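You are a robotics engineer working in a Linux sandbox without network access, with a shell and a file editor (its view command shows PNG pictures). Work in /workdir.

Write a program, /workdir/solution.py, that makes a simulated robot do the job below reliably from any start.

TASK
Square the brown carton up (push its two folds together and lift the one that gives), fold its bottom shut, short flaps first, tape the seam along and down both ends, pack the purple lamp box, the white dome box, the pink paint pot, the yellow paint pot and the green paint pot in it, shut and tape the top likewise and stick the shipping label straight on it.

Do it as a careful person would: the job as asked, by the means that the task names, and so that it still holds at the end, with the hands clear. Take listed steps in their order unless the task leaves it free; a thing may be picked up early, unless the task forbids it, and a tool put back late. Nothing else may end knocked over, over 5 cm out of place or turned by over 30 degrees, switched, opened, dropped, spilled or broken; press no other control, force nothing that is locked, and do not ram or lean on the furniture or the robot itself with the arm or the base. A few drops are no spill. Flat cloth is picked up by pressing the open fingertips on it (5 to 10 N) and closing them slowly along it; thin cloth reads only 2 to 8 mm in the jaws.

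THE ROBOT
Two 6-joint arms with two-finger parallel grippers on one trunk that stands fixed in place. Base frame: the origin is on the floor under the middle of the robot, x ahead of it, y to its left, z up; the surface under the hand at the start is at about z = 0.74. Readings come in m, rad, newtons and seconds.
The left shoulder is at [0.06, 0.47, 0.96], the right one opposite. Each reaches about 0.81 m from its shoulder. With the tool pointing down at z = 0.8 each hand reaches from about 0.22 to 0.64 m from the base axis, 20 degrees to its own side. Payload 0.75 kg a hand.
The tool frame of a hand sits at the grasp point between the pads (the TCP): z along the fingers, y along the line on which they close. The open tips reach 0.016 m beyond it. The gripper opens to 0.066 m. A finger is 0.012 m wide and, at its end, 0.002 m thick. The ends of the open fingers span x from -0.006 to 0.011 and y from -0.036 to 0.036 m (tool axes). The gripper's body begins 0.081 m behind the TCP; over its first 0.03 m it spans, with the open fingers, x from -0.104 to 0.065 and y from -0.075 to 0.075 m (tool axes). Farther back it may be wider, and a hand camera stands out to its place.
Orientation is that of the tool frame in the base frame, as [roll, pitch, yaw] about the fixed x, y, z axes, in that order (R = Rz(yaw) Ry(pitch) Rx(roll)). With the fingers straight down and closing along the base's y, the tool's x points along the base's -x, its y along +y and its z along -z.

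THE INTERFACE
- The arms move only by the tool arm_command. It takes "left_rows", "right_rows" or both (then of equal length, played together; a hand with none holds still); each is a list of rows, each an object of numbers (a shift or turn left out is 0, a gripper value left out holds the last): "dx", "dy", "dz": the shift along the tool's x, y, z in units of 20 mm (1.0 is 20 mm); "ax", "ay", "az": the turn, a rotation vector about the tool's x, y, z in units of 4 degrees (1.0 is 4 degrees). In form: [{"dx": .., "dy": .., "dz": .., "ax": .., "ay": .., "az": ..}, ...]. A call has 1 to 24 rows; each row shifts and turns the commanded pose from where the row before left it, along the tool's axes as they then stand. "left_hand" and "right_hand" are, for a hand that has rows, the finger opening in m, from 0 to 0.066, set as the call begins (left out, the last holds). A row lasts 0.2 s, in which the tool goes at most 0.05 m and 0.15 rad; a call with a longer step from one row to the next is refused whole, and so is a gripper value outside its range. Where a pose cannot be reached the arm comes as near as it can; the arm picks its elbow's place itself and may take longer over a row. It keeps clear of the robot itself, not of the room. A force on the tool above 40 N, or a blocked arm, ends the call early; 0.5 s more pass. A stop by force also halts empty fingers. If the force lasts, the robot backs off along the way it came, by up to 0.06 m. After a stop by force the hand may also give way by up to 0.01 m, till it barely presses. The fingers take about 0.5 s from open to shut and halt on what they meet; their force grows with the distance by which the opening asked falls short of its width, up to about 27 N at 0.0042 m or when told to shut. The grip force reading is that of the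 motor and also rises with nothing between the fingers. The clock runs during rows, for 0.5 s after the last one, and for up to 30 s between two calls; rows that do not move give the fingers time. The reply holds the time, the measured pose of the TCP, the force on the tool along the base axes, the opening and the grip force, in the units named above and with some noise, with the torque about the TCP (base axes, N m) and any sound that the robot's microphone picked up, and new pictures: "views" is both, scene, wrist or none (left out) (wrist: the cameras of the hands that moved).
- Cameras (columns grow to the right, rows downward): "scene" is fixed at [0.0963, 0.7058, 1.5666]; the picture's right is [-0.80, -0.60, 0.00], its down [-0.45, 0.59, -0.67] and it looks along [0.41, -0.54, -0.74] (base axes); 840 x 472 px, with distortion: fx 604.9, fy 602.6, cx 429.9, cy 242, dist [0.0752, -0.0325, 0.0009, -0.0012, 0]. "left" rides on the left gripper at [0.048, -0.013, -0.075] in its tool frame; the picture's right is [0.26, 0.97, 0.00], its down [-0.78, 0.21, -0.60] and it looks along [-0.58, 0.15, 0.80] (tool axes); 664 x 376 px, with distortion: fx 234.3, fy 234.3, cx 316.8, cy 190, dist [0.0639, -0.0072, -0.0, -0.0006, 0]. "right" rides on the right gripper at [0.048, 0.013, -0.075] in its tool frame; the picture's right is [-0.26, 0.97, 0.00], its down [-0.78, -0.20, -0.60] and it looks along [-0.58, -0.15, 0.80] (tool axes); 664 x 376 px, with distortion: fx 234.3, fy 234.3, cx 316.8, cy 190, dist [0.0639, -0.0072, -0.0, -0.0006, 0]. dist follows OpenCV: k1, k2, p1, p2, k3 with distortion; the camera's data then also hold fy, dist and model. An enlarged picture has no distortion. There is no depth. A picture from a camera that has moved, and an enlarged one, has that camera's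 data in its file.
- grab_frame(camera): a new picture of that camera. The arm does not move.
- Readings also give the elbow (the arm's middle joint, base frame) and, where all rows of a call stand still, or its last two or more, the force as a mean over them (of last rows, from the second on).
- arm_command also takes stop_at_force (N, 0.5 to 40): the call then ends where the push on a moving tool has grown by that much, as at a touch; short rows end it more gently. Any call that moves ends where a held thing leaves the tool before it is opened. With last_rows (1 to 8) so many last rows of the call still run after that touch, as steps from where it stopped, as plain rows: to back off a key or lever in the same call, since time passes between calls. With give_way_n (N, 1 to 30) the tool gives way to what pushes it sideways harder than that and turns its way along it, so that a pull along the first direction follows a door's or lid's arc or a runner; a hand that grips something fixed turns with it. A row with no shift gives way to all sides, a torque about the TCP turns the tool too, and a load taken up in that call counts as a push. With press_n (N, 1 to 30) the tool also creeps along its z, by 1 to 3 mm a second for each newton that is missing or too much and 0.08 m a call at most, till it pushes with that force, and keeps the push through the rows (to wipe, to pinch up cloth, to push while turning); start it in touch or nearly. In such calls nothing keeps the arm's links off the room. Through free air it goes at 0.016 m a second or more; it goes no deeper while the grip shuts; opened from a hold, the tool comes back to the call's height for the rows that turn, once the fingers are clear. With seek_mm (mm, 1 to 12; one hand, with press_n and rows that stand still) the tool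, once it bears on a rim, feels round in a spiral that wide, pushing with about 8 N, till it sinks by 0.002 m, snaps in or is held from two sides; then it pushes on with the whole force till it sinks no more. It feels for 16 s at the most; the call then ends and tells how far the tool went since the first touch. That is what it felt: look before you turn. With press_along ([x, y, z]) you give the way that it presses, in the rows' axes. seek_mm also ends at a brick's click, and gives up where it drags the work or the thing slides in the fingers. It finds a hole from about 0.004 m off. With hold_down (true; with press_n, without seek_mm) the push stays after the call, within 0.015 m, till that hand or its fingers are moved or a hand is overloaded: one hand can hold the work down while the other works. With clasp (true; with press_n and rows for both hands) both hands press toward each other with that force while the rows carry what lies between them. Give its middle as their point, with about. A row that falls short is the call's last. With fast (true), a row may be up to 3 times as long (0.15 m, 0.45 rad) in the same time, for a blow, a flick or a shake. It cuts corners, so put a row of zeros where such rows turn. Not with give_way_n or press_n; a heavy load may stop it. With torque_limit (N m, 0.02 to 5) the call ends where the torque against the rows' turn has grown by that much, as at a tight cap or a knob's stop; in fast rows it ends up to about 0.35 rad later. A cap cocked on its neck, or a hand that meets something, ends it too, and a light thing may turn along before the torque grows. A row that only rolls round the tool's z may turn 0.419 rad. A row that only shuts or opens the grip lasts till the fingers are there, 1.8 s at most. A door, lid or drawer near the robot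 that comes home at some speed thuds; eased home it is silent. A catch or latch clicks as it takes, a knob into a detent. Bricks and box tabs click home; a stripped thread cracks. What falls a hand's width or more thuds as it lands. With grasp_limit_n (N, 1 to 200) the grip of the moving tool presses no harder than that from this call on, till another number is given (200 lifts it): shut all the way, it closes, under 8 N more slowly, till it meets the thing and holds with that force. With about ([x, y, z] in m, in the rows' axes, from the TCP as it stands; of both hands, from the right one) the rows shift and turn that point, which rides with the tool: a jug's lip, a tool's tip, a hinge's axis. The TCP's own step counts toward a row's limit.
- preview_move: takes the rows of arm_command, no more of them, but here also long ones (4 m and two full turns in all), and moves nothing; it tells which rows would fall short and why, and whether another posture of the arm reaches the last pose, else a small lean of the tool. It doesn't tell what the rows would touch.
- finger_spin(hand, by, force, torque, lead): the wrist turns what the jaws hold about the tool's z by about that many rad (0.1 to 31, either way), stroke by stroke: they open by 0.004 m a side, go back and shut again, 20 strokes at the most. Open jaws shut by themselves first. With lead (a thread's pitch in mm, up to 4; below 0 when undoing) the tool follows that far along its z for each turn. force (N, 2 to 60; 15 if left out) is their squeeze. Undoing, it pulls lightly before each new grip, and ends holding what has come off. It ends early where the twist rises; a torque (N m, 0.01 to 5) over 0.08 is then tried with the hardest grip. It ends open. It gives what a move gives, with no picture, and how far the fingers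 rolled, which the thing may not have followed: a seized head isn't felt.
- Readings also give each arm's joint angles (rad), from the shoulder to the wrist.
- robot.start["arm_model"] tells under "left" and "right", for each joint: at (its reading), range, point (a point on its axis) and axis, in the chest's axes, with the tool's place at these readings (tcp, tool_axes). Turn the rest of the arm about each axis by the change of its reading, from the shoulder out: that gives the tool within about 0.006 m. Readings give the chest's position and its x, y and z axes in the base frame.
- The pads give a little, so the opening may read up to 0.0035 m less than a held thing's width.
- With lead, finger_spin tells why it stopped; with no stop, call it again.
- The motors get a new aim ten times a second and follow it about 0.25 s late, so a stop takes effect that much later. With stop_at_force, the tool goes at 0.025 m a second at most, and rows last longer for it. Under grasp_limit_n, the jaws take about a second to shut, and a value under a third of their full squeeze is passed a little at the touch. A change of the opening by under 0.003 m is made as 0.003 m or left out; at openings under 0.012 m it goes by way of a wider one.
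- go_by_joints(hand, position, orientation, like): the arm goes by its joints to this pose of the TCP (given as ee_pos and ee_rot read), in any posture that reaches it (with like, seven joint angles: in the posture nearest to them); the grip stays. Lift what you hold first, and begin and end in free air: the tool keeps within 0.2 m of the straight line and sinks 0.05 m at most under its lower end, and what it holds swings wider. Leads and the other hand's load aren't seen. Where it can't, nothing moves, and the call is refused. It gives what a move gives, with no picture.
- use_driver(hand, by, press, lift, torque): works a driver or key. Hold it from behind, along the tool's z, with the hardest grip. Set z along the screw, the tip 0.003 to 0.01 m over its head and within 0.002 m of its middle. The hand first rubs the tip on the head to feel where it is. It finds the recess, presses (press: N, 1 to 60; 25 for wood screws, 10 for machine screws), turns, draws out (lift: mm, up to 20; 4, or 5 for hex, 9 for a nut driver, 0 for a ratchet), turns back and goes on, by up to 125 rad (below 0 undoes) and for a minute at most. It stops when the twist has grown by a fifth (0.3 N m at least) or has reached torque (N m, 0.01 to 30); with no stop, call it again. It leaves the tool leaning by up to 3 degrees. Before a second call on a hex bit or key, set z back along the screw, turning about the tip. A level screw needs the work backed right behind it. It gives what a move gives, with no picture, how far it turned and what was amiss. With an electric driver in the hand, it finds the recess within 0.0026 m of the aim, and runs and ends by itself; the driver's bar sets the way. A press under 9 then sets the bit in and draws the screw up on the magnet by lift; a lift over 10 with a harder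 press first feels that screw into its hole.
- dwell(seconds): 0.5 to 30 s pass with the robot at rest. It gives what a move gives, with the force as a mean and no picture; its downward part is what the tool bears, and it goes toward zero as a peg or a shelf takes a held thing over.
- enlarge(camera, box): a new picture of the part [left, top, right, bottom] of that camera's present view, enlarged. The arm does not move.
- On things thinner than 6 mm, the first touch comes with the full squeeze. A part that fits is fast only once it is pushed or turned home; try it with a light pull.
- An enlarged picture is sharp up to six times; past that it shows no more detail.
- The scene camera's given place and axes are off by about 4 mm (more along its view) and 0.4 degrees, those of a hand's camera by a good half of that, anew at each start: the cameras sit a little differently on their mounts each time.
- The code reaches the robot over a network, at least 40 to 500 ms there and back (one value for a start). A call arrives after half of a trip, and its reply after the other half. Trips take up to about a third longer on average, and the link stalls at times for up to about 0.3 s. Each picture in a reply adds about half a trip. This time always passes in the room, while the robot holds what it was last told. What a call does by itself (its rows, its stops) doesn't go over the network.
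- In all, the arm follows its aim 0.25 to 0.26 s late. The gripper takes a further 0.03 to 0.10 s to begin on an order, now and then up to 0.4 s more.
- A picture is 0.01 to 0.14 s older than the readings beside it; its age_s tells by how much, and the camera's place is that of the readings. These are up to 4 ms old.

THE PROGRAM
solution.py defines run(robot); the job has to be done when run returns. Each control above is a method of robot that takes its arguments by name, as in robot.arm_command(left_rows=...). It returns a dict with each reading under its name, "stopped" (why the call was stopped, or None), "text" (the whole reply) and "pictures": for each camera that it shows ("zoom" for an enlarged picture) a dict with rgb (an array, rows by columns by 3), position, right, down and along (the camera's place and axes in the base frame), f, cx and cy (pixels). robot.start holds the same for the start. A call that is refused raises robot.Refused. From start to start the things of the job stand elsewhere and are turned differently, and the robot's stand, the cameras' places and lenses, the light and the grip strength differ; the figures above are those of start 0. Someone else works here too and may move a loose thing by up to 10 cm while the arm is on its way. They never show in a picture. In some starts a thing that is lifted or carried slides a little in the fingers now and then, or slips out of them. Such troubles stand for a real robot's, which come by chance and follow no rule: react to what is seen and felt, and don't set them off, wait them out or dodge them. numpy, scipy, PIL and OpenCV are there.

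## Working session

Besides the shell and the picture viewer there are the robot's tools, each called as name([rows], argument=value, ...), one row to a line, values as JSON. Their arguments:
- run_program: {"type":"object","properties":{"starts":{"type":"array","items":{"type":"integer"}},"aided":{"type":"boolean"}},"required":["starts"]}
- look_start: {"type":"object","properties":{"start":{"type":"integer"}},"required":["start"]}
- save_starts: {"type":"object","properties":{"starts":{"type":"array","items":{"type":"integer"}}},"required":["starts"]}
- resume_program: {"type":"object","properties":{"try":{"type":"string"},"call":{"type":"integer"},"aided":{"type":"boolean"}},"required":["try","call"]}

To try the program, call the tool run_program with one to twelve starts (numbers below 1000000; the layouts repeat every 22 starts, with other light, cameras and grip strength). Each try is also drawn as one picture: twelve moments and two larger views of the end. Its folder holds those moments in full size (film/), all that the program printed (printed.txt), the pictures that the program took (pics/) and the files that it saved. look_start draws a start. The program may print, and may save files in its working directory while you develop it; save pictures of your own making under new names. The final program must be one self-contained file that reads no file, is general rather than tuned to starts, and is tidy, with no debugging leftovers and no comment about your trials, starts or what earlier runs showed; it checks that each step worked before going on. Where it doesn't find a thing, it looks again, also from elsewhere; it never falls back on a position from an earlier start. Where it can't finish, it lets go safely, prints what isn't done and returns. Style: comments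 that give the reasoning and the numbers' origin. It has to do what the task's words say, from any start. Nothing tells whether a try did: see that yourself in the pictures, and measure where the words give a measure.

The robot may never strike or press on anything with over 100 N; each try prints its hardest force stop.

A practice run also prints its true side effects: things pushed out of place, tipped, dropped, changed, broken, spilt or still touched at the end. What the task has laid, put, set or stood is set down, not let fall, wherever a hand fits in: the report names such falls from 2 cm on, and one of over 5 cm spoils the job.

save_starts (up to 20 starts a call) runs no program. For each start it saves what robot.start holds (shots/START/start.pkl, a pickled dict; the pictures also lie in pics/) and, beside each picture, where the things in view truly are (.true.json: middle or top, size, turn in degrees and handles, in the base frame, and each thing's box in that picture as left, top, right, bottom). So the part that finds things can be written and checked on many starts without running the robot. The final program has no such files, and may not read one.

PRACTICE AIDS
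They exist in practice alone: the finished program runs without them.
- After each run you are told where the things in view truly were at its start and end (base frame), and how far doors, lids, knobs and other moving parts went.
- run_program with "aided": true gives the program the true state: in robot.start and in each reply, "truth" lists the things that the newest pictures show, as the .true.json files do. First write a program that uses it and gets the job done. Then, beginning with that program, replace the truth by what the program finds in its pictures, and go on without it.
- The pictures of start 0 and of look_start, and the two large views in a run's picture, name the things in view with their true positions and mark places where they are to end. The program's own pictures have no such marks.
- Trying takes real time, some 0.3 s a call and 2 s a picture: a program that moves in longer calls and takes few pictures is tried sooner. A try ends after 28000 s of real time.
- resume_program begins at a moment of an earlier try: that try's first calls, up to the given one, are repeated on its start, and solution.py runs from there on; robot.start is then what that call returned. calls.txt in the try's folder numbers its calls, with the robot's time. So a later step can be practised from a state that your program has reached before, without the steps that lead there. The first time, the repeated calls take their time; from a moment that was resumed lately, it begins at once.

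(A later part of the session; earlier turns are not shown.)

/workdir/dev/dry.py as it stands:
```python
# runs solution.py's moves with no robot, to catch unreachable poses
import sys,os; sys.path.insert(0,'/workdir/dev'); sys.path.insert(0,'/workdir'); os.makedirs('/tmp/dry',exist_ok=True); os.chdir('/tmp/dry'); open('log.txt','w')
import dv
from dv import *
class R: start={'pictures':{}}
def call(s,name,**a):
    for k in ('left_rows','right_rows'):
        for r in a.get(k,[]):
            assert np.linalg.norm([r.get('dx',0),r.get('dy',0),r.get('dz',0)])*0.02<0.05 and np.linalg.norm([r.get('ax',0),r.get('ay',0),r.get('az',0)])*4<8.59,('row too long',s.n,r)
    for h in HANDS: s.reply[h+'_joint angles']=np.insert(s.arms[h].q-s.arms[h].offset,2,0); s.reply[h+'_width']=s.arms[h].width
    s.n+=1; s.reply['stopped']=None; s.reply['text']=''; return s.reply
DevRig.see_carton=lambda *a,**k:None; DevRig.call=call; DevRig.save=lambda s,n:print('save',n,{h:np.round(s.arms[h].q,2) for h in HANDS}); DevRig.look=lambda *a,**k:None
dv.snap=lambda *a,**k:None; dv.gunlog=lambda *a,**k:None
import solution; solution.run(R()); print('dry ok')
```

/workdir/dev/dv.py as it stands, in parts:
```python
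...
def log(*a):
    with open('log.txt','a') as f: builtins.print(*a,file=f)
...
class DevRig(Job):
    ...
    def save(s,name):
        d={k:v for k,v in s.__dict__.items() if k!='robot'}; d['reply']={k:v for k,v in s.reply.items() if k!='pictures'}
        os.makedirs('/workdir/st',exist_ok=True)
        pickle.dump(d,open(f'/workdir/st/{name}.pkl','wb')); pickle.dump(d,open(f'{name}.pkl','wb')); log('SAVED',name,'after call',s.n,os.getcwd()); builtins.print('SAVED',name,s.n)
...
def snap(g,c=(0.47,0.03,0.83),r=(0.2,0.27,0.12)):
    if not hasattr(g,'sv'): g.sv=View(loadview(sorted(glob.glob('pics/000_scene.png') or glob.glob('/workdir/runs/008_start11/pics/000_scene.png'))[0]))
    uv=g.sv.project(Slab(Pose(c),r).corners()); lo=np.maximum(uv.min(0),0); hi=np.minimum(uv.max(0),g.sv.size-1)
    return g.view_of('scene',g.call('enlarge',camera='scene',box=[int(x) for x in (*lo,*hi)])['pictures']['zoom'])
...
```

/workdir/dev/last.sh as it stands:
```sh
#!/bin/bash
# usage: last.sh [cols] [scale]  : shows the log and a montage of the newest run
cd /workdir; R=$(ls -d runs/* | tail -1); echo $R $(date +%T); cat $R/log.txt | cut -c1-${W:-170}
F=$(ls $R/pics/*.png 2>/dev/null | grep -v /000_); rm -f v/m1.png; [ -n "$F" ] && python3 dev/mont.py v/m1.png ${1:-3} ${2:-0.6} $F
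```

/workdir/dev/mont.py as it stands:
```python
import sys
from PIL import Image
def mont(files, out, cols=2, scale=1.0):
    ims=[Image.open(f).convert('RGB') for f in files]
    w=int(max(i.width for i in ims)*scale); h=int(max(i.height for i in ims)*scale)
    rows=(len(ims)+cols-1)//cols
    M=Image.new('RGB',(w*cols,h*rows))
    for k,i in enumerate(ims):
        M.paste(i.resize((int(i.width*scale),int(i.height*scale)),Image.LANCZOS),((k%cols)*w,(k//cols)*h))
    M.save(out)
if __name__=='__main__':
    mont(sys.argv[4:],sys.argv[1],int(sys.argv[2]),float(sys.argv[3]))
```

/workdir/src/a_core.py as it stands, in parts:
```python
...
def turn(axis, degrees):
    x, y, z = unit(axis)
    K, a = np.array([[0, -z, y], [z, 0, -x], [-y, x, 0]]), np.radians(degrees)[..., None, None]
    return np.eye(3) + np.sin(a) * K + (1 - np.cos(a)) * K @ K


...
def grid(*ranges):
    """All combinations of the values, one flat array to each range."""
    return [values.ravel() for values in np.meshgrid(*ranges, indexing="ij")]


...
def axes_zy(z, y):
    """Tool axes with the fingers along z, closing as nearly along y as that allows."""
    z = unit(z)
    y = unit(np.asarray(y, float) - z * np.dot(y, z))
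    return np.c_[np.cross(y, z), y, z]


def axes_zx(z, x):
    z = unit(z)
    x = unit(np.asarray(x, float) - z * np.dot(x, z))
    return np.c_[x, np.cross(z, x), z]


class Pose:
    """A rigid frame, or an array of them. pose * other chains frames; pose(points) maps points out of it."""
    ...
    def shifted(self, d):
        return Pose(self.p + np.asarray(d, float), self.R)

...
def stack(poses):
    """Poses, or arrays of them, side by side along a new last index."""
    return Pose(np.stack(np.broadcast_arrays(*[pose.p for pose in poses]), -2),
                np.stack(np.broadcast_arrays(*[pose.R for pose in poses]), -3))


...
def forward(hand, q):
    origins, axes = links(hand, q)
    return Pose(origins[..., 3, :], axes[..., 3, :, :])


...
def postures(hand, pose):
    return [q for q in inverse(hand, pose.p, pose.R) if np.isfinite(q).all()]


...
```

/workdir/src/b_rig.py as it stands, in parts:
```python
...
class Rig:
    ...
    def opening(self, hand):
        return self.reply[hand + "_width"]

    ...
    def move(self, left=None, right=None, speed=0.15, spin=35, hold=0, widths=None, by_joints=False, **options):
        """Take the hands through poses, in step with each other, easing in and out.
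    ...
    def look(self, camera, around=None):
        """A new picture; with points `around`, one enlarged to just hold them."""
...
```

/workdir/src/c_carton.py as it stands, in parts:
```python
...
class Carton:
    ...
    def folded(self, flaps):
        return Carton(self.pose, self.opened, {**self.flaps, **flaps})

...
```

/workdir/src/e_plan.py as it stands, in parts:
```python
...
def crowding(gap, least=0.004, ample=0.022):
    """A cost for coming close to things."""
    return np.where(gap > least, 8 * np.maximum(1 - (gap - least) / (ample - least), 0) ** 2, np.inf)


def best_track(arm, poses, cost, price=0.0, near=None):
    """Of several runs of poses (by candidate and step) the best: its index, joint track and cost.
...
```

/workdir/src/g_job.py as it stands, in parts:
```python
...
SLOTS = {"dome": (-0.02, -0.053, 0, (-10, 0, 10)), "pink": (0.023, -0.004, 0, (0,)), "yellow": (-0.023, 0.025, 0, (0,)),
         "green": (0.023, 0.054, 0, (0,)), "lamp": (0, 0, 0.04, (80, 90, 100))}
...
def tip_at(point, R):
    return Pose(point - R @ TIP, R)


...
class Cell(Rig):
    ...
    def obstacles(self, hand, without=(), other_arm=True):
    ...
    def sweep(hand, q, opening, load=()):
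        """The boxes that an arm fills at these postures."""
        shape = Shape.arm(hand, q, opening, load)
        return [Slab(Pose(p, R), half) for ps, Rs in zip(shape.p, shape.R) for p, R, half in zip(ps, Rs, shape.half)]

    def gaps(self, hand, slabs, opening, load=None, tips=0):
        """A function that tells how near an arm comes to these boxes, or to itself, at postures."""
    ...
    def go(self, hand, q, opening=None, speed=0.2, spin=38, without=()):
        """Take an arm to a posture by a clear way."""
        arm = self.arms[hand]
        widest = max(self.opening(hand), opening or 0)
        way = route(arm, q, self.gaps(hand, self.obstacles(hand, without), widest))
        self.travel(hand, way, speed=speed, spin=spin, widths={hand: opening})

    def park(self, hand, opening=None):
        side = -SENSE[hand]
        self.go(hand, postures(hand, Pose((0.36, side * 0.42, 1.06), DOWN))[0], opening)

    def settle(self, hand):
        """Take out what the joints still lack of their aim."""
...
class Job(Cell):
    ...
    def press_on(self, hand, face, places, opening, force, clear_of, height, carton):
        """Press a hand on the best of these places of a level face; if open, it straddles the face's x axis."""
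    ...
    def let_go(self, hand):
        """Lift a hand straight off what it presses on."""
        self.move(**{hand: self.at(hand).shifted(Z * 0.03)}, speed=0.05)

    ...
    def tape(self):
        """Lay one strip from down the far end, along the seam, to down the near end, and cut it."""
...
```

```bash
cd /workdir && W=200 dev/last.sh 2 0.62 | sed 's/ q=.*//; s/ eq=.*//' | grep -v '^ \[' | grep -v '^  carry\|^flap'
```

```text
runs/062_start11 09:43:11
[pushed] n=268 t=791.7
   l p=[0.322 0.061 0.826] e=[ 7 -2 12] a=[-1.5 -1.1  0.9] F=[ 6 -8  2] w=0.0
   r p=[ 0.456 -0.06   0.819] e=[-2  3  5] a=[0.9 0.1 0. ] F=[-2  1  5] w=0.0
   CARTON  n=268: c=[0.442, 0.066, 0.792] yaw=-42.0 tilt=90 Rb=90 Bt=-41 Ft=-44 Lt=137 Rt=140 Bw=92 Lw=88 Rw=88
[short] n=270 t=812.1
   l p=[0.323 0.06  0.914] e=[1 1 3] a=[-0.6  0.   0.5] F=[ 0  0 -4] w=0.0
   r p=[ 0.453 -0.061  0.913] e=[ 3 -4  0] a=[ 0.2  0.  -0.3] F=[ 0  0 -4] w=0.0
   CARTON  n=270: c=[0.442, 0.066, 0.792] yaw=-42.0 tilt=90 Rb=90 Bt=-41 Ft=-44 Lt=84 Rt=87 Bw=92 Lw=88 Rw=88
   truth carton [ 0.3862 -0.0006  0.7923] x [-0.745  0.667 -0.   ] z [0.    0.001 1.   ] 87.8
[pushed] n=278 t=846.1
   l p=[0.417 0.031 0.867] e=[ 8  3 12] a=[-0.6 -0.8  1. ] F=[3 1 8] w=0.0
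   r p=[ 0.371 -0.029  0.861] e=[5 2 6] a=[ 0.5 -0.5 -0. ] F=[-4 -6  6] w=0.0
   CARTON  n=278: c=[0.442, 0.065, 0.792] yaw=-41.0 tilt=90 Rb=90 Bt=88 Ft=83 Lt=90 Rt=90 Bw=91 Lw=89 Rw=89
[long] n=280 t=865.2
   l p=[0.428 0.048 0.942] e=[4 3 4] a=[ 0.4 -0.4  0.7] F=[ 0  0 -2] w=0.0
   r p=[ 0.354 -0.045  0.94 ] e=[ 2  2 -1] a=[ 0.2 -0.1 -0. ] F=[ 0  0 -4] w=0.0
   CARTON  n=280: c=[0.442, 0.065, 0.792] yaw=-41.0 tilt=90 Rb=90 Bt=52 Ft=51 Lt=88 Rt=88 Bw=91 Lw=89 Rw=89
   truth carton [ 0.3861 -0.0015  0.7922] x [-0.752  0.66  -0.001] z [-0.001  0.     1.   ] 89.0
SAVED roof after call 281 /workdir/runs/062_start11
hold 0.5372878704449793 (0.05, 0, 0) [-0.5   -0.    -0.866] [ 1.054   0.4292  1.7481 -0.356   0.4908  0.6084]
[hold] n=287 t=880.2
   l p=[0.347 0.034 0.863] e=[ 5 -8 21] a=[-2.7 -1.4  0. ] F=[ 4 -6 12] w=0.0655
   r p=[ 0.361 -0.422  1.064] e=[ 1 -2  4] a=[ 0.1 -0.4 -0.5] F=[ 3  0 -1] w=0.0
   CARTON  n=287: c=[0.442, 0.066, 0.792] yaw=-41.0 tilt=90 Rb=90 Bt=90 Ft=90 Rt=90 Bw=91 Rw=89
gun -3 0.4208714325214544 [ 0.2716  0.6093  1.7454 -0.113   0.5899 -2.7474]
SAVED pre after call 301 /workdir/runs/062_start11
   call 302 None ['heard: rip']
  [  -0.136   -0.022 -157.       5.       0.   ] n=302 roller=[-135.    -1.6  -23.5] pitch=-157 t6=-0.13 F=[-6. -3. -9.] gunc=[-2.  3.  5.] w=0.0217 C=[0.442, 0.066, 0.792] -41.0
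   call 303 None ['heard: rip']
  [  -0.135    0.008 -145.       5.       0.   ] n=303 roller=[-125.7   -2.1   10.1] pitch=-146 t6=0.00 F=[-4. -6. -9.] gunc=[-2.  2.  4.] w=0.0217 C=[0.441, 0.066, 0.792] -41.0
  [  -0.107    0.019 -108.       0.       0.   ] n=305 roller=[-106.8   -1.7   17.8] pitch=-108 t6=-0.05 F=[-2. -7. -5.] gunc=[-3.  2.  3.] w=0.0217 C=[0.441, 0.066, 0.792] -41.0
   call 306 None ['heard: rip']
  [ -0.101   0.012 -98.      0.     -7.   ] n=306 roller=[-106.1   -0.7    9.9] pitch=-97 t6=0.09 F=[-1. -6. -3.] gunc=[-4.  2.  2.] w=0.0217 C=[0.441, 0.066, 0.792] -41.0
   call 307 None ['heard: rip, rip']
  [ -0.03   0.01 -90.     0.    -7.  ] n=307 roller=[-34.6   0.7   9.2] pitch=-89 t6=-0.08 F=[-1. -4. -1.] gunc=[-4.  1.  2.] w=0.0217 C=[0.441, 0.066, 0.792] -41.0
hold 0.7421939792211881 (0.02, -0.064, 0) [ 0.     0.5   -0.866] [0.6531 0.7731 1.1378 0.5423 1.3099 1.8628]
[hold2] n=311 t=978.8
   l p=[0.423 0.073 0.86 ] e=[ 7 -1 19] a=[-1.7 -1.5  0.9] F=[ 3  0 15] w=0.0
   r p=[ 0.437 -0.044  1.037] e=[-2 -2 12] a=[ 0.9 -0.2 -0.3] F=[ 0  0 -3] w=0.0217
   CARTON  n=311: c=[0.441, 0.066, 0.792] yaw=-41.0 tilt=90 Rb=90 Bt=90 Ft=90 Rt=90 Bw=91 Rw=89
SAVED hop after call 311 /workdir/runs/062_start11
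   call 312 None ['heard: rip, rip']
   call 313 None ['heard: rip, rip']
  [  0.112   0.01  -64.      0.     -7.   ] n=313 roller=[112.1   0.9   6.7] pitch=-64 t6=-0.37 F=[-4.  4.  2.] gunc=[-5. -1. -0.] w=0.0217 C=[0.441, 0.066, 0.792] -41.0
  [  0.144  -0.01  -28.      0.      0.   ] n=315 roller=[143.8   1.5 -10.1] pitch=-28 t6=-0.24 F=[-3.  4. -3.] gunc=[-4. -3. -1.] w=0.0217 C=[0.441, 0.066, 0.792] -41.0
   call 316 None ['heard: rip']
  [  0.136  -0.01  -27.     -6.      0.   ] n=316 roller=[133.8   3.5  -9.2] pitch=-26 t6=0.21 F=[10. -4. -7.] gunc=[-3. -2. -0.] w=0.022 C=[0.441, 0.066, 0.792] -41.0
   call 317 None ['heard: rip']
  [  0.134  -0.044 -27.     -6.      0.   ] n=317 roller=[129.5   3.2 -42.3] pitch=-26 t6=0.17 F=[ 5.  1. -1.] gunc=[-3. -1. -1.] w=0.0224 C=[0.441, 0.066, 0.792] -41.0
  [  0.134  -0.044 -36.     -3.5     0.   ] n=318 roller=[128.2   2.3 -45.3] pitch=-35 t6=0.01 F=[ 8. -6. -8.] gunc=[-4. -1. -1.] w=0.0224 C=[0.441, 0.066, 0.792] -41.0
  [  0.134  -0.044 -44.     -3.5     0.   ] n=319 roller=[128.1   2.7 -45.1] pitch=-43 t6=0.10 F=[ 9. -7. -8.] gunc=[-3. -0. -1.] w=0.0227 C=[0.441, 0.066, 0.792] -41.0
   call 320 None ['heard: snap']
  [  0.135  -0.044 -52.     -3.5     0.   ] n=320 roller=[131.2   3.5 -45.4] pitch=-51 t6=0.13 F=[ 8. -6. -7.] gunc=[-3. -0. -1.] w=0.0227 C=[0.442, 0.066, 0.792] -41.0
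  [  0.169  -0.035 -52.      0.      0.   ] n=321 roller=[166.5   2.6 -37. ] pitch=-52 t6=-0.21 F=[-6.  5. -3.] gunc=[-5.  1. -2.] w=0.0224 C=[0.442, 0.066, 0.792] -41.0
[taped] n=335 t=1042.3
   l p=[0.357 0.422 1.064] e=[-3  2  4] a=[ 0.2 -0.4  0.8] F=[2 0 1] w=0.0
   r p=[ 0.359 -0.418  1.06 ] e=[-1  2  0] a=[0.2 0.7 0.3] F=[ 1  1 -2] w=0.0497
   CARTON  n=335: c=[0.441, 0.066, 0.792] yaw=-41.0 tilt=90 Bt=90 Rt=90 Bw=91 Rw=89
   truth carton [0.3852 0.     0.7919] x [-0.749  0.662 -0.   ] z [0.    0.001 1.   ] 88.9
SAVED taped after call 336 /workdir/runs/062_start11
```

View /workdir/v/m1.png

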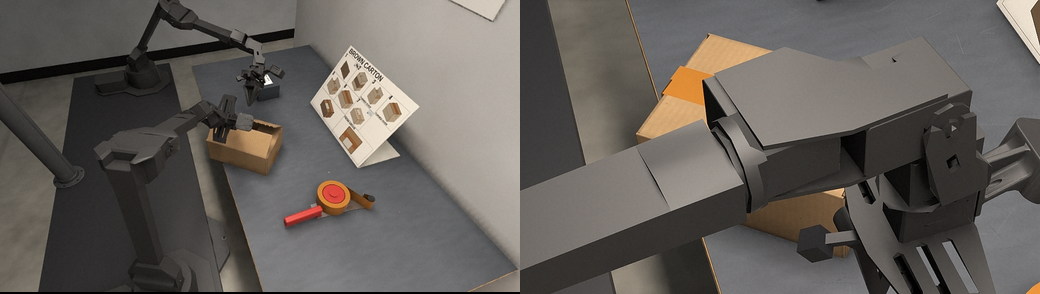

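```bash
cd /workdir
grep -A3 "pushed\|\[short\|\[long" runs/051_start11/log.txt | sed 's/ q=.*//' | cut -c1-150; python3 - <<'E'
import sys; sys.path.insert(0,'dev')
from dv import *
import glob
for s in range(20):
    T={}
    for f in glob.glob(f'shots/{s}/pics/*.true.json'):
        d=json.load(open(f))
        for t in (d if isinstance(d,list) else d.get('things',d)): T[t['name']]=t
    f=T.get('label feeder'); l=T.get('shipping label')
    print(s,f and (f['centre'],f['yaw'],f['size']),l and (l['centre'],l['yaw'],l['size'],l.get('handles')))
E
```

```text
[pushed] n=65 t=195.3
   l p=[0.33  0.042 0.905] e=[ 3 -1  6] a=[-1.  -0.8  0.4] F=[ 5 -7  1] w=0.0 eq=[-0.2 -0.7  0.  -0.2 -0.6  0.2]
   r p=[ 0.454 -0.095  0.899] e=[-4  4  1] a=[0.7 0.1 0.6] F=[-8 -3  2] w=0.0 eq=[ 0.4 -0.5  0.6  0.6 -0.5 -0.3]
   CARTON  n=65: c=[0.328, -0.082, 0.876] yaw=-47.0 tilt=90 Fb=0 Lb=146 Rb=146 Lt=-0 Rt=-0 Bw=92 Lw=88 Rw=88
[short] n=68 t=218.2
   l p=[0.327 0.036 0.993] e=[-3  0 -1] a=[ 0.3  0.2 -0.2] F=[ 0  0 -4] w=0.0 eq=[ 0.3 -0.1  0.2 -0.1  0.3  0.2]
   r p=[ 0.448 -0.1    0.99 ] e=[ 0 -3 -3] a=[-0.1 -0.1 -0. ] F=[ 0  0 -3] w=0.0 eq=[-0.2 -0.2  0.9 -0.1 -0.3 -0.7]
   CARTON  n=68: c=[0.327, -0.083, 0.876] yaw=-47.0 tilt=90 Bb=0 Fb=0 Lb=89 Rb=90 Rt=-0 Bw=92 Lw=88 Rw=88
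--
[pushed] n=75 t=247.9
   l p=[0.424 0.002 0.95 ] e=[7 4 9] a=[-0.7 -0.6  0.9] F=[-4  7  5] w=0.0 eq=[-0.8 -0.9 -0.1  0.1  0.   0.1]
   r p=[ 0.365 -0.052  0.94 ] e=[-1  1  4] a=[ 0.7 -0.2  0. ] F=[-2 -1  7] w=0.0 eq=[ 0.1 -0.6  0.3  0.  -0.4  0.2]
   CARTON  n=75: c=[0.329, -0.081, 0.876] yaw=-47.0 tilt=90 Bb=86 Fb=90 Lb=90 Rb=90 Ft=1 Bw=92 Lw=88 Rw=88
[long] n=77 t=266.7
   l p=[0.435 0.017 1.024] e=[1 2 0] a=[ 0.2 -0.1  0.1] F=[-1  0 -3] w=0.0 eq=[-0.1 -0.2  0.3 -0.3  0.  -0. ]
   r p=[ 0.351 -0.068  1.021] e=[-1 -2 -2] a=[-0.2  0.3 -0. ] F=[ 0  0 -3] w=0.0 eq=[-0.1 -0.2  0.5  0.2 -0.1 -0.1]
   CARTON  n=77: c=[0.327, -0.082, 0.876] yaw=-47.0 tilt=90 Bb=51 Fb=53 Lb=89 Rb=90 Ft=2 Bw=92 Lw=88 Rw=88
0 ([0.515, 0.291, 0.777], -83.0, [0.12, 0.118, 0.075]) ([0.489, 0.288, 0.815], -83.0, [0.076, 0.114, 0.0], None)
1 None ([0.615, 0.227, 0.815], -89.0, [0.076, 0.114, 0.0], None)
2 None ([0.587, 0.2, 0.815], -65.0, [0.076, 0.114, 0.0], None)
3 None ([0.666, 0.187, 0.815], -79.0, [0.076, 0.114, 0.0], None)
4 ([0.547, 0.29, 0.777], -88.0, [0.12, 0.118, 0.075]) ([0.521, 0.289, 0.815], -88.0, [0.076, 0.114, 0.0], None)
5 ([0.523, 0.278, 0.777], -93.0, [0.12, 0.118, 0.075]) ([0.497, 0.279, 0.815], -93.0, [0.076, 0.114, 0.0], None)
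6 None ([0.626, 0.25, 0.815], -74.0, [0.076, 0.114, 0.0], None)
7 None ([0.56, 0.453, 0.815], -62.0, [0.076, 0.114, 0.0], None)
8 ([0.571, 0.241, 0.777], -84.0, [0.12, 0.118, 0.075]) ([0.545, 0.238, 0.815], -84.0, [0.076, 0.114, 0.0], None)
9 None ([0.5, 0.211, 0.815], -119.0, [0.076, 0.114, 0.0], None)
10 None ([0.555, 0.29, 0.815], -90.0, [0.076, 0.114, 0.0], None)
11 ([0.581, 0.34, 0.777], -90.0, [0.12, 0.118, 0.075]) ([0.555, 0.34, 0.815], -90.0, [0.076, 0.114, 0.0], None)
12 None ([0.609, 0.191, 0.815], -82.0, [0.076, 0.114, 0.0], None)
13 ([0.531, 0.34, 0.777], -90.0, [0.12, 0.118, 0.075]) ([0.505, 0.34, 0.815], -90.0, [0.076, 0.114, 0.0], None)
14 ([0.621, 0.208, 0.777], -90.0, [0.12, 0.118, 0.075]) ([0.595, 0.208, 0.815], -90.0, [0.076, 0.114, 0.0], None)
15 ([0.457, 0.306, 0.777], -64.0, [0.12, 0.118, 0.075]) ([0.434, 0.295, 0.815], -64.0, [0.076, 0.114, 0.0], None)
16 ([0.579, 0.358, 0.777], -89.0, [0.12, 0.118, 0.075]) ([0.553, 0.357, 0.815], -89.0, [0.076, 0.114, 0.0], None)
17 ([0.621, 0.329, 0.777], -71.0, [0.12, 0.118, 0.075]) ([0.597, 0.321, 0.815], -71.0, [0.076, 0.114, 0.0], None)
18 None ([0.555, 0.34, 0.815], -90.0, [0.076, 0.114, 0.0], None)
19 ([0.606, 0.369, 0.777], -70.0, [0.12, 0.118, 0.075]) ([0.582, 0.36, 0.815], -70.0, [0.076, 0.114, 0.0], None)
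```

```bash
cd /workdir && cat >> src/g_job.py <<'E'

    def plan_label(self):
        """The left hand's grip on the label's free end, and its tracks to take the label and to lay it."""
        label, deck, found = self.things["label"], self.carton.deck, []
        on_feeder = self.gaps("left", self.obstacles("left", ["label"], other_arm=False), 0.03, tips=2)
        on_carton = self.gaps("left", self.obstacles("left", ["label"], other_arm=False), 0.002, tips=3)
        for tilt, skew, roll in zip(*grid([25, 32, 40], [-30, -15, 0, 15, 30], [0, 180])):
            R = turn(Z, skew) @ turn(X, -tilt) @ axes_zy(Y, Z) @ turn(Z, roll)
            grip = tip_at(vec(0, -0.057 + 0.017, 0), R)
            take = (label * grip)[None]
            x, y = grid([0.0, 0.02], [-0.043, 0.043])
            lay = deck * Pose(np.c_[x, y, 0 * x + 0.004], turn(Z, 90)) * grip
            try:
                _, pick, one = best_track(self.left, stack([take.shifted(-0.04 * label.R[:, 1]), take, take.shifted(Z * 0.06)]),
                                          lambda q, k: crowding(on_feeder(q), 0.001, 0.01))
                i, put, two = best_track(self.left, stack([lay.shifted(Z * 0.1), lay]), lambda q, k: crowding(on_carton(q), 0.0, 0.004), near=pick[0])
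                found.append((one + two + (skew / 20) ** 2 + (tilt - 25) / 10, grip, pick, put, lay[i]))
                log("  label", tilt, skew, roll, round(one, 2), round(two, 2), x[i], y[i])
            except Trouble:
                pass
        return min(found, key=lambda f: f[0])[1:]
E
cat > solution.py <<'E'
import sys; sys.path.insert(0,'/workdir/dev')
from dv import *
def lab(g,tag):
    t=g.T['shipping label']; log('  LABEL',tag,g.n,t['n'],t['centre'],t['yaw'],t.get('tilt'),t['size'],'w',g.opening('left'),[k for k in t])
def run(robot):
    g=DevRig(robot,'/workdir/runs/062_start11/taped.pkl')
    for k in SLOTS: g.things.pop(k,None)
    g.carton=g.carton.folded({(w,1):90 for w in WALLS})
    g.go('right',postures('right',Pose((0.42,-0.15,1.0),axes_zx((0.1,0.7,-0.7),(0,0,-1))))[0],0.066)
    grip,pick,put,lay=g.plan_label(); P=[forward('left',q) for q in pick]
    g.go('left',pick[0],0.03); g.look('left'); g.settle('left')
    g.move(left=P[1],speed=0.05); g.settle('left'); g.look('left'); lab(g,'in'); snap(g,P[1].p+X*0.04,(0.08,0.06,0.04))
    g.grip('left',0.0); g.look('left'); lab(g,'shut'); g.save('pinch')
    g.move(left=P[1].shifted(vec(-0.01,0,0.02)),speed=0.03); lab(g,'up');  snap(g,P[1].p+X*0.04,(0.08,0.06,0.04))
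    g.move(left=P[1].shifted(vec(-0.03,0,0.09)),speed=0.05); lab(g,'up');  snap(g,P[1].p+X*0.02+Z*0.06,(0.08,0.06,0.06)); g.look('left')
    g.things.pop('label'); g.go('left',put[0]); g.look('right'); lab(g,'over'); g.lay=lay; g.lgrip=grip; g.save('over')
E
time python3 dev/dry.py; cut -c1-220 /tmp/dry/log.txt | grep -v '^   [lrC]' | cut -c1-250 | grep -v roller
```

```text
save pinch {'left': array([ 0.46,  0.45,  2.28, -2.48,  0.66,  1.28]), 'right': array([ 0.49,  0.15,  1.78,  0.85,  0.88, -1.4 ])}
save over {'left': array([ 1.26,  0.21,  2.  , -1.59,  0.45,  0.32]), 'right': array([ 0.49,  0.15,  1.78,  0.85,  0.88, -1.4 ])}
dry ok
  label 32 -30 0 0.0 0.3 0.02 -0.043
  label 32 -30 180 0.0 0.43 0.02 -0.043
  label 32 -15 0 0.0 1.28 0.02 0.043
  label 32 -15 180 0.0 1.21 0.02 -0.043
  label 32 0 0 0.0 0.3 0.02 0.043
  label 32 0 180 0.0 0.51 0.02 -0.043
  label 32 15 0 0.0 0.25 0.02 -0.043
  label 32 15 180 0.0 0.6 0.0 -0.043
  label 32 30 0 0.0 0.23 0.02 -0.043
  label 32 30 180 0.0 0.6 0.02 -0.043
  label 40 -30 0 0.1 0.52 0.02 -0.043
  label 40 -30 180 0.07 0.21 0.02 -0.043
  label 40 0 0 0.02 0.2 0.02 0.043
  label 40 0 180 0.04 0.52 0.02 0.043
  label 40 15 0 0.0 0.13 0.02 -0.043
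  label 40 15 180 0.0 0.14 0.02 -0.043
  label 40 30 0 0.0 0.1 0.02 -0.043
  label 40 30 180 0.0 0.1 0.02 -0.043
  LABEL in 339 336 [0.555, 0.34, 0.815] -90.0 0 [0.076, 0.114, 0.0] w 0.03 ['name', 'centre', 'size', 'yaw', 'tilt', 'foot_top_z', 'n']
  LABEL shut 340 336 [0.555, 0.34, 0.815] -90.0 0 [0.076, 0.114, 0.0] w 0.0 ['name', 'centre', 'size', 'yaw', 'tilt', 'foot_top_z', 'n']
  LABEL up 341 336 [0.555, 0.34, 0.815] -90.0 0 [0.076, 0.114, 0.0] w 0.0 ['name', 'centre', 'size', 'yaw', 'tilt', 'foot_top_z', 'n']
  LABEL up 342 336 [0.555, 0.34, 0.815] -90.0 0 [0.076, 0.114, 0.0] w 0.0 ['name', 'centre', 'size', 'yaw', 'tilt', 'foot_top_z', 'n']
  LABEL over 343 336 [0.555, 0.34, 0.815] -90.0 0 [0.076, 0.114, 0.0] w 0.0 ['name', 'centre', 'size', 'yaw', 'tilt', 'foot_top_z', 'n']
real	0m1.198s
user	0m1.304s
sys	0m0.080s
```

resume_program(try="062_start11", call=336, aided=true)

```text
start 11: the program ran to its end; ended at 1071 s after 18 calls; force stops 0; side effects: parcel label is still touched; picture: runs/063_start11/film.png
truly, at the start (base frame, m): brown carton middle [0.48, 0.085, 0.742], turned -90.0 degrees; purple lamp box middle [0.445, -0.481, 0.756], turned 147.0 degrees; brown carton inside top [0.435, 0.085, 0.828], turned -90.0 degrees; white dome box middle [0.313, -0.424, 0.76], turned 169.0 degrees; pink paint pot middle [0.404, 0.252, 0.76], turned 4.0 degrees; yellow paint pot middle [0.43, 0.347, 0.76], turned -136.0 degrees; green paint pot middle [0.457, 0.494, 0.76], turned -67.0 degrees; shipping label middle [0.555, 0.34, 0.815], turned -90.0 degrees; brown carton back bottom flap middle [0.386, -0.085, 0.752], turned to 0.0 degrees (shut 90.0, open 0.0); brown carton left bottom flap middle [0.39, 0.12, 0.749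], turned to 0.0 degrees (shut 90.0, open 0.0); label feeder middle [0.581, 0.34, 0.777], turned -90.0 degrees; brown carton right bottom flap middle [0.39, -0.12, 0.745], turned to -0.0 degrees (shut 90.0, open 0.0); brown carton left wall middle [0.48, 0.12, 0.749], turned to 2.0 degrees (shut 90.0, open 0.0); brown carton front bottom flap middle [0.386, 0.085, 0.742], turned to 0.0 degrees (shut 90.0, open 0.0); brown carton back wall middle [0.48, -0.085, 0.752], turned to 178.0 degrees (shut 90.0, open 0.0); brown carton right wall middle [0.48, -0.12, 0.745], turned to 2.0 degrees (shut 90.0, open 0.0)
truly, at the end (base frame, m): brown carton middle [0.441, 0.066, 0.792], turned -41.0 degrees; shipping label middle [0.33, -0.014, 0.92], turned -131.0 degrees; brown carton left top flap middle [0.327, 0.052, 0.839], turned to 89.7 degrees (shut 90.0, open 0.0); brown carton back top flap middle [0.357, -0.034, 0.843], turned to 90.0 degrees (shut 90.0, open 0.0); brown carton front top flap middle [0.413, 0.034, 0.843], turned to 89.9 degrees (shut 90.0, open 0.0); brown carton right top flap middle [0.444, -0.053, 0.839], turned to 89.7 degrees (shut 90.0, open 0.0); brown carton back wall middle [0.329, -0.066, 0.792], turned to 91.1 degrees (shut 90.0, open 0.0); brown carton right wall middle [0.477, -0.081, 0.792], turned to 88.9 degrees (shut 90.0, open 0.0); brown carton front bottom flap middle [0.413, 0.034, 0.742], turned to 90.0 degrees (shut 90.0, open 0.0); red tape gun middle [0.555, -0.338, 0.769], turned -1.0 degrees
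truly, parts that move: brown carton back bottom flap turns from 90 (shut) to 0 (open) degrees: 0 at the start, 0 to 90 on the way, 90 at the end; brown carton left bottom flap turns from 90 (shut) to 0 (open) degrees: 0 at the start, 0 to 89.8 on the way, 89.7 at the end; brown carton right bottom flap turns from 90 (shut) to 0 (open) degrees: -0 at the start, -0 to 89.8 on the way, 89.7 at the end; brown carton left wall turns from 90 (shut) to 0 (open) degrees: 2 at the start, 2 to 89 on the way, 88.9 at the end; brown carton front bottom flap turns from 90 (shut) to 0 (open) degrees: 0 at the start, 0 to 90.1 on the way, 90 at the end; brown carton back wall turns from 90 (shut) to 0 (open) degrees: 178 at the start, 91 to 178 on the way, 91.1 at the end; brown carton right wall turns from 90 (shut) to 0 (open) degrees: 2 at the start, 2 to 89 on the way, 88.9 at the end; brown carton back top flap turns from 90 (shut) to 0 (open) degrees: -40.6 at the start, -40.6 to 90.3 on the way, 90 at the end
SAVED pinch 347
SAVED over 354
```

```bash
cd /workdir && W=200 dev/last.sh 3 0.6 | sed 's/ q=.*//; s/ eq=.*//' | grep -v '^ \[' | grep -v '^  label' | sed "s/\['name.*//"
```

```text
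runs/063_start11 09:49:53
  LABEL in 344 344 [0.555, 0.34, 0.815] -90.0 0 [0.076, 0.114, 0.0] w 0.0301 
  LABEL shut 347 347 [0.557, 0.34, 0.821] -90.0 0 [0.076, 0.114, 0.0] w 0.0028 
SAVED pinch after call 347 /workdir/runs/063_start11
  LABEL up 348 348 [0.544, 0.337, 0.83] -90.0 13 [0.076, 0.114, 0.0] w 0.0 
  LABEL up 350 350 [0.512, 0.339, 0.876] -90.0 44 [0.076, 0.114, 0.0] w 0.0 
  LABEL over 354 354 [0.33, -0.014, 0.92] -131.0 45 [0.076, 0.114, 0.0] w 0.0 
SAVED over after call 354 /workdir/runs/063_start11
```

View /workdir/v/m1.png

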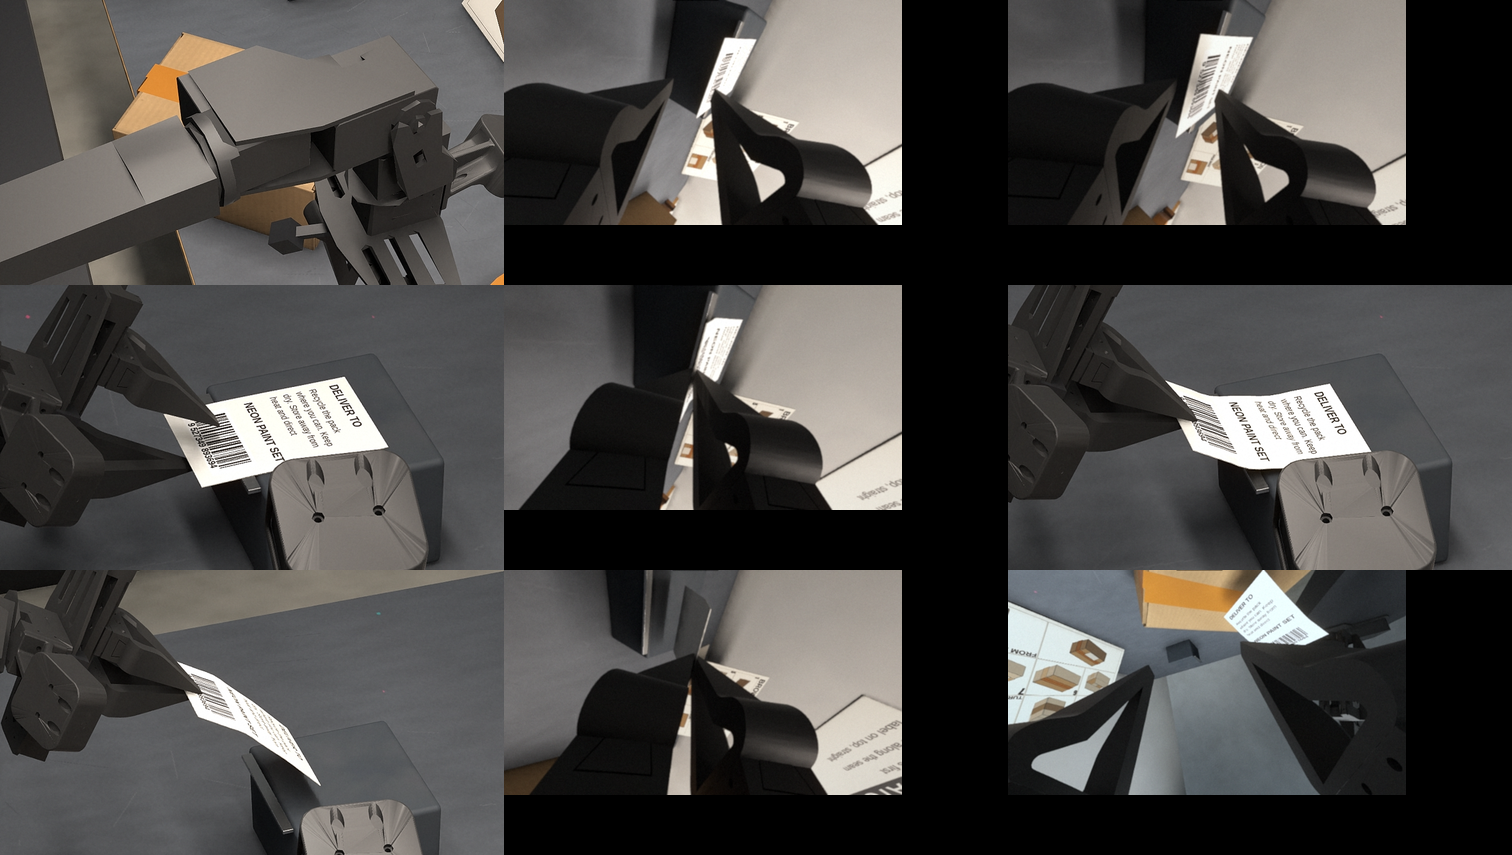

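```bash
cd /workdir && cat > solution.py <<'E'
import sys; sys.path.insert(0,'/workdir/dev')
from dv import *
def lab(g,tag):
    t=g.T['shipping label']; log('  LABEL',tag,g.n,t['n'],np.round(g.carton.deck.inv()(t['centre'])*1000),t['yaw'],t.get('tilt'),'w',g.opening('left'))
def run(robot):
    g=DevRig(robot,'/workdir/runs/063_start11/over.pkl'); d=g.carton.deck; lay=g.lay; x,y,_=d.inv()((lay*g.lgrip.inv()).p)
    g.go('right',postures('right',Pose((0.45,-0.30,0.95),axes_zx((0.1,0.9,-0.4),(0,0,-1))))[0],0.0)
    sn=lambda: snap(g,d((0.02,y,0.02)),(0.07,0.07,0.04))
    arc=[lay.shifted(d.R@vec(0.097*(np.cos(a)-1),0,0.097*np.sin(a)-0.004*a)) for a in np.radians([55,46,35,25,15,7,0])]
    g.move(left=arc[0],speed=0.06); g.settle('left'); lab(g,'55')
    g.move(left=arc[1:4],speed=0.04); lab(g,'25'); sn()
    g.move(left=arc[4:],speed=0.04); lab(g,'0'); sn(); g.note('laid'); g.save('laid')
    g.press_on('right',d,[(x-0.035,y,0)],0.0,8,g.sweep('left',g.left.q,0.02),0.03,g.carton); lab(g,'pressed')
    g.grip('left',0.012); lab(g,'open'); sn()
    g.move(left=g.left.aim.shifted(d.R@vec(0.04,0,0.008)),speed=0.03); lab(g,'back'); g.look('left')
    g.move(left=g.left.aim.shifted(d.R@vec(0.02,0,0.05)),speed=0.06); lab(g,'back'); sn(); g.look('left')
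    g.park('left'); g.let_go('right'); lab(g,'free'); g.save('free')
    g.look('right')
E
time python3 dev/dry.py
```

```text
save laid {'left': array([ 1.26,  0.45,  2.06, -2.13,  0.53,  0.94]), 'right': array([-0.03,  0.3 ,  2.  ,  1.3 ,  1.24, -2.23])}
save free {'left': array([ 0.17, -0.18,  1.77,  0.  ,  1.55,  0.17]), 'right': array([ 0.95,  0.68,  1.14, -0.  ,  1.34, -2.51])}
dry ok
real	0m2.009s
user	0m1.670s
sys	0m0.417s
```

resume_program(try="063_start11", call=354, aided=true)

```text
start 11: the program ran to its end; ended at 1104 s after 19 calls; force stops 0; side effects: none; picture: runs/064_start11/film.png
truly, at the start (base frame, m): brown carton middle [0.48, 0.085, 0.742], turned -90.0 degrees; purple lamp box middle [0.445, -0.481, 0.756], turned 147.0 degrees; brown carton inside top [0.435, 0.085, 0.828], turned -90.0 degrees; white dome box middle [0.313, -0.424, 0.76], turned 169.0 degrees; pink paint pot middle [0.404, 0.252, 0.76], turned 4.0 degrees; yellow paint pot middle [0.43, 0.347, 0.76], turned -136.0 degrees; green paint pot middle [0.457, 0.494, 0.76], turned -67.0 degrees; shipping label middle [0.555, 0.34, 0.815], turned -90.0 degrees; brown carton back bottom flap middle [0.386, -0.085, 0.752], turned to 0.0 degrees (shut 90.0, open 0.0); brown carton left bottom flap middle [0.39, 0.12, 0.749], turned to 0.0 degrees (shut 90.0, open 0.0); label feeder middle [0.581, 0.34, 0.777], turned -90.0 degrees; brown carton right bottom flap middle [0.39, -0.12, 0.745], turned to -0.0 degrees (shut 90.0, open 0.0); brown carton left wall middle [0.48, 0.12, 0.749], turned to 2.0 degrees (shut 90.0, open 0.0); brown carton front bottom flap middle [0.386, 0.085, 0.742], turned to 0.0 degrees (shut 90.0, open 0.0); brown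 carton back wall middle [0.48, -0.085, 0.752], turned to 178.0 degrees (shut 90.0, open 0.0); brown carton right wall middle [0.48, -0.12, 0.745], turned to 2.0 degrees (shut 90.0, open 0.0)
truly, at the end (base frame, m): brown carton middle [0.442, 0.065, 0.792], turned -41.0 degrees; shipping label middle [0.339, -0.022, 0.845], turned -131.0 degrees; brown carton back top flap middle [0.358, -0.035, 0.843], turned to 90.1 degrees (shut 90.0, open 0.0); brown carton right top flap middle [0.445, -0.054, 0.839], turned to 89.9 degrees (shut 90.0, open 0.0); brown carton back wall middle [0.33, -0.067, 0.792], turned to 91.1 degrees (shut 90.0, open 0.0); brown carton front top flap middle [0.414, 0.032, 0.843], turned to 89.9 degrees (shut 90.0, open 0.0); brown carton left top flap middle [0.327, 0.051, 0.839], turned to 89.9 degrees (shut 90.0, open 0.0); brown carton right wall middle [0.477, -0.082, 0.792], turned to 88.9 degrees (shut 90.0, open 0.0); brown carton left wall middle [0.295, 0.079, 0.792], turned to 88.9 degrees (shut 90.0, open 0.0); label feeder middle [0.581, 0.34, 0.777], turned -90.0 degrees; red tape gun middle [0.555, -0.338, 0.769], turned -1.0 degrees
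truly, parts that move: brown carton back bottom flap turns from 90 (shut) to 0 (open) degrees: 0 at the start, 0 to 0 on the way, 0 at the end; brown carton left bottom flap turns from 90 (shut) to 0 (open) degrees: 0 at the start, 0 to 0 on the way, 0 at the end; brown carton right bottom flap turns from 90 (shut) to 0 (open) degrees: -0 at the start, -0 to -0 on the way, -0 at the end; brown carton left wall turns from 90 (shut) to 0 (open) degrees: 2 at the start, 2 to 88.9 on the way, 88.9 at the end; brown carton front bottom flap turns from 90 (shut) to 0 (open) degrees: 0 at the start, 0 to 0 on the way, 0 at the end; brown carton back wall turns from 90 (shut) to 0 (open) degrees: 178 at the start, 91.1 to 178 on the way, 91.1 at the end; brown carton right wall turns from 90 (shut) to 0 (open) degrees: 2 at the start, 2 to 88.9 on the way, 88.9 at the end; brown carton left top flap turns from 90 (shut) to 0 (open) degrees: 89.7 at the start, 89.7 to 89.9 on the way, 89.9 at the end
SAVED laid 360
SAVED free 372
```

```bash
cd /workdir && W=200 dev/last.sh 3 0.6 | sed 's/ q=.*//; s/ eq=.*//' | grep -v '^ \[' | grep -v '^  label' | sed "s/\['name.*//"
```

```text
runs/064_start11 09:52:26
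  LABEL 55 356 356 [-9. 45. 49.] -131.0 45 w 0.0
  LABEL 25 357 357 [13. 46. 26.] -131.0 28 w 0.0
  LABEL 0 359 359 [19. 47. 10.] -131.0 1 w 0.0
[laid] n=360 t=1079.5
   l p=[0.298 0.011 0.866] e=[ 0 -3  9] a=[-0.8 -0.6  0.1] F=[-3  3 10] w=0.0
   r p=[ 0.449 -0.298  0.948] e=[-1  2 -2] a=[0.5 0.4 0.4] F=[1 0 1] w=0.0
   CARTON  n=360: c=[0.442, 0.065, 0.792] yaw=-41.0 tilt=90 Bt=90 Ft=90 Lt=90 Rt=90 Bw=91 Lw=89 Rw=89
SAVED laid after call 360 /workdir/runs/064_start11
hold 0.00037535074288803515 (np.float64(-0.015000000000000097), np.float64(0.04299999999999993), 0) [-0.  0. -1.] [ 0.952   0.6962  1.1836 -0.0002  1.2629 -2.513 ]
  LABEL pressed 363 363 [18. 47.  9.] -131.0 0 w 0.0
  LABEL open 364 364 [19. 47.  7.] -131.0 0 w 0.0119
  LABEL back 366 366 [20. 47.  0.] -131.0 0 w 0.0119
  LABEL back 368 368 [20. 47.  0.] -131.0 0 w 0.0119
  LABEL free 372 372 [20. 47.  0.] -131.0 0 w 0.0119
SAVED free after call 372 /workdir/runs/064_start11
```

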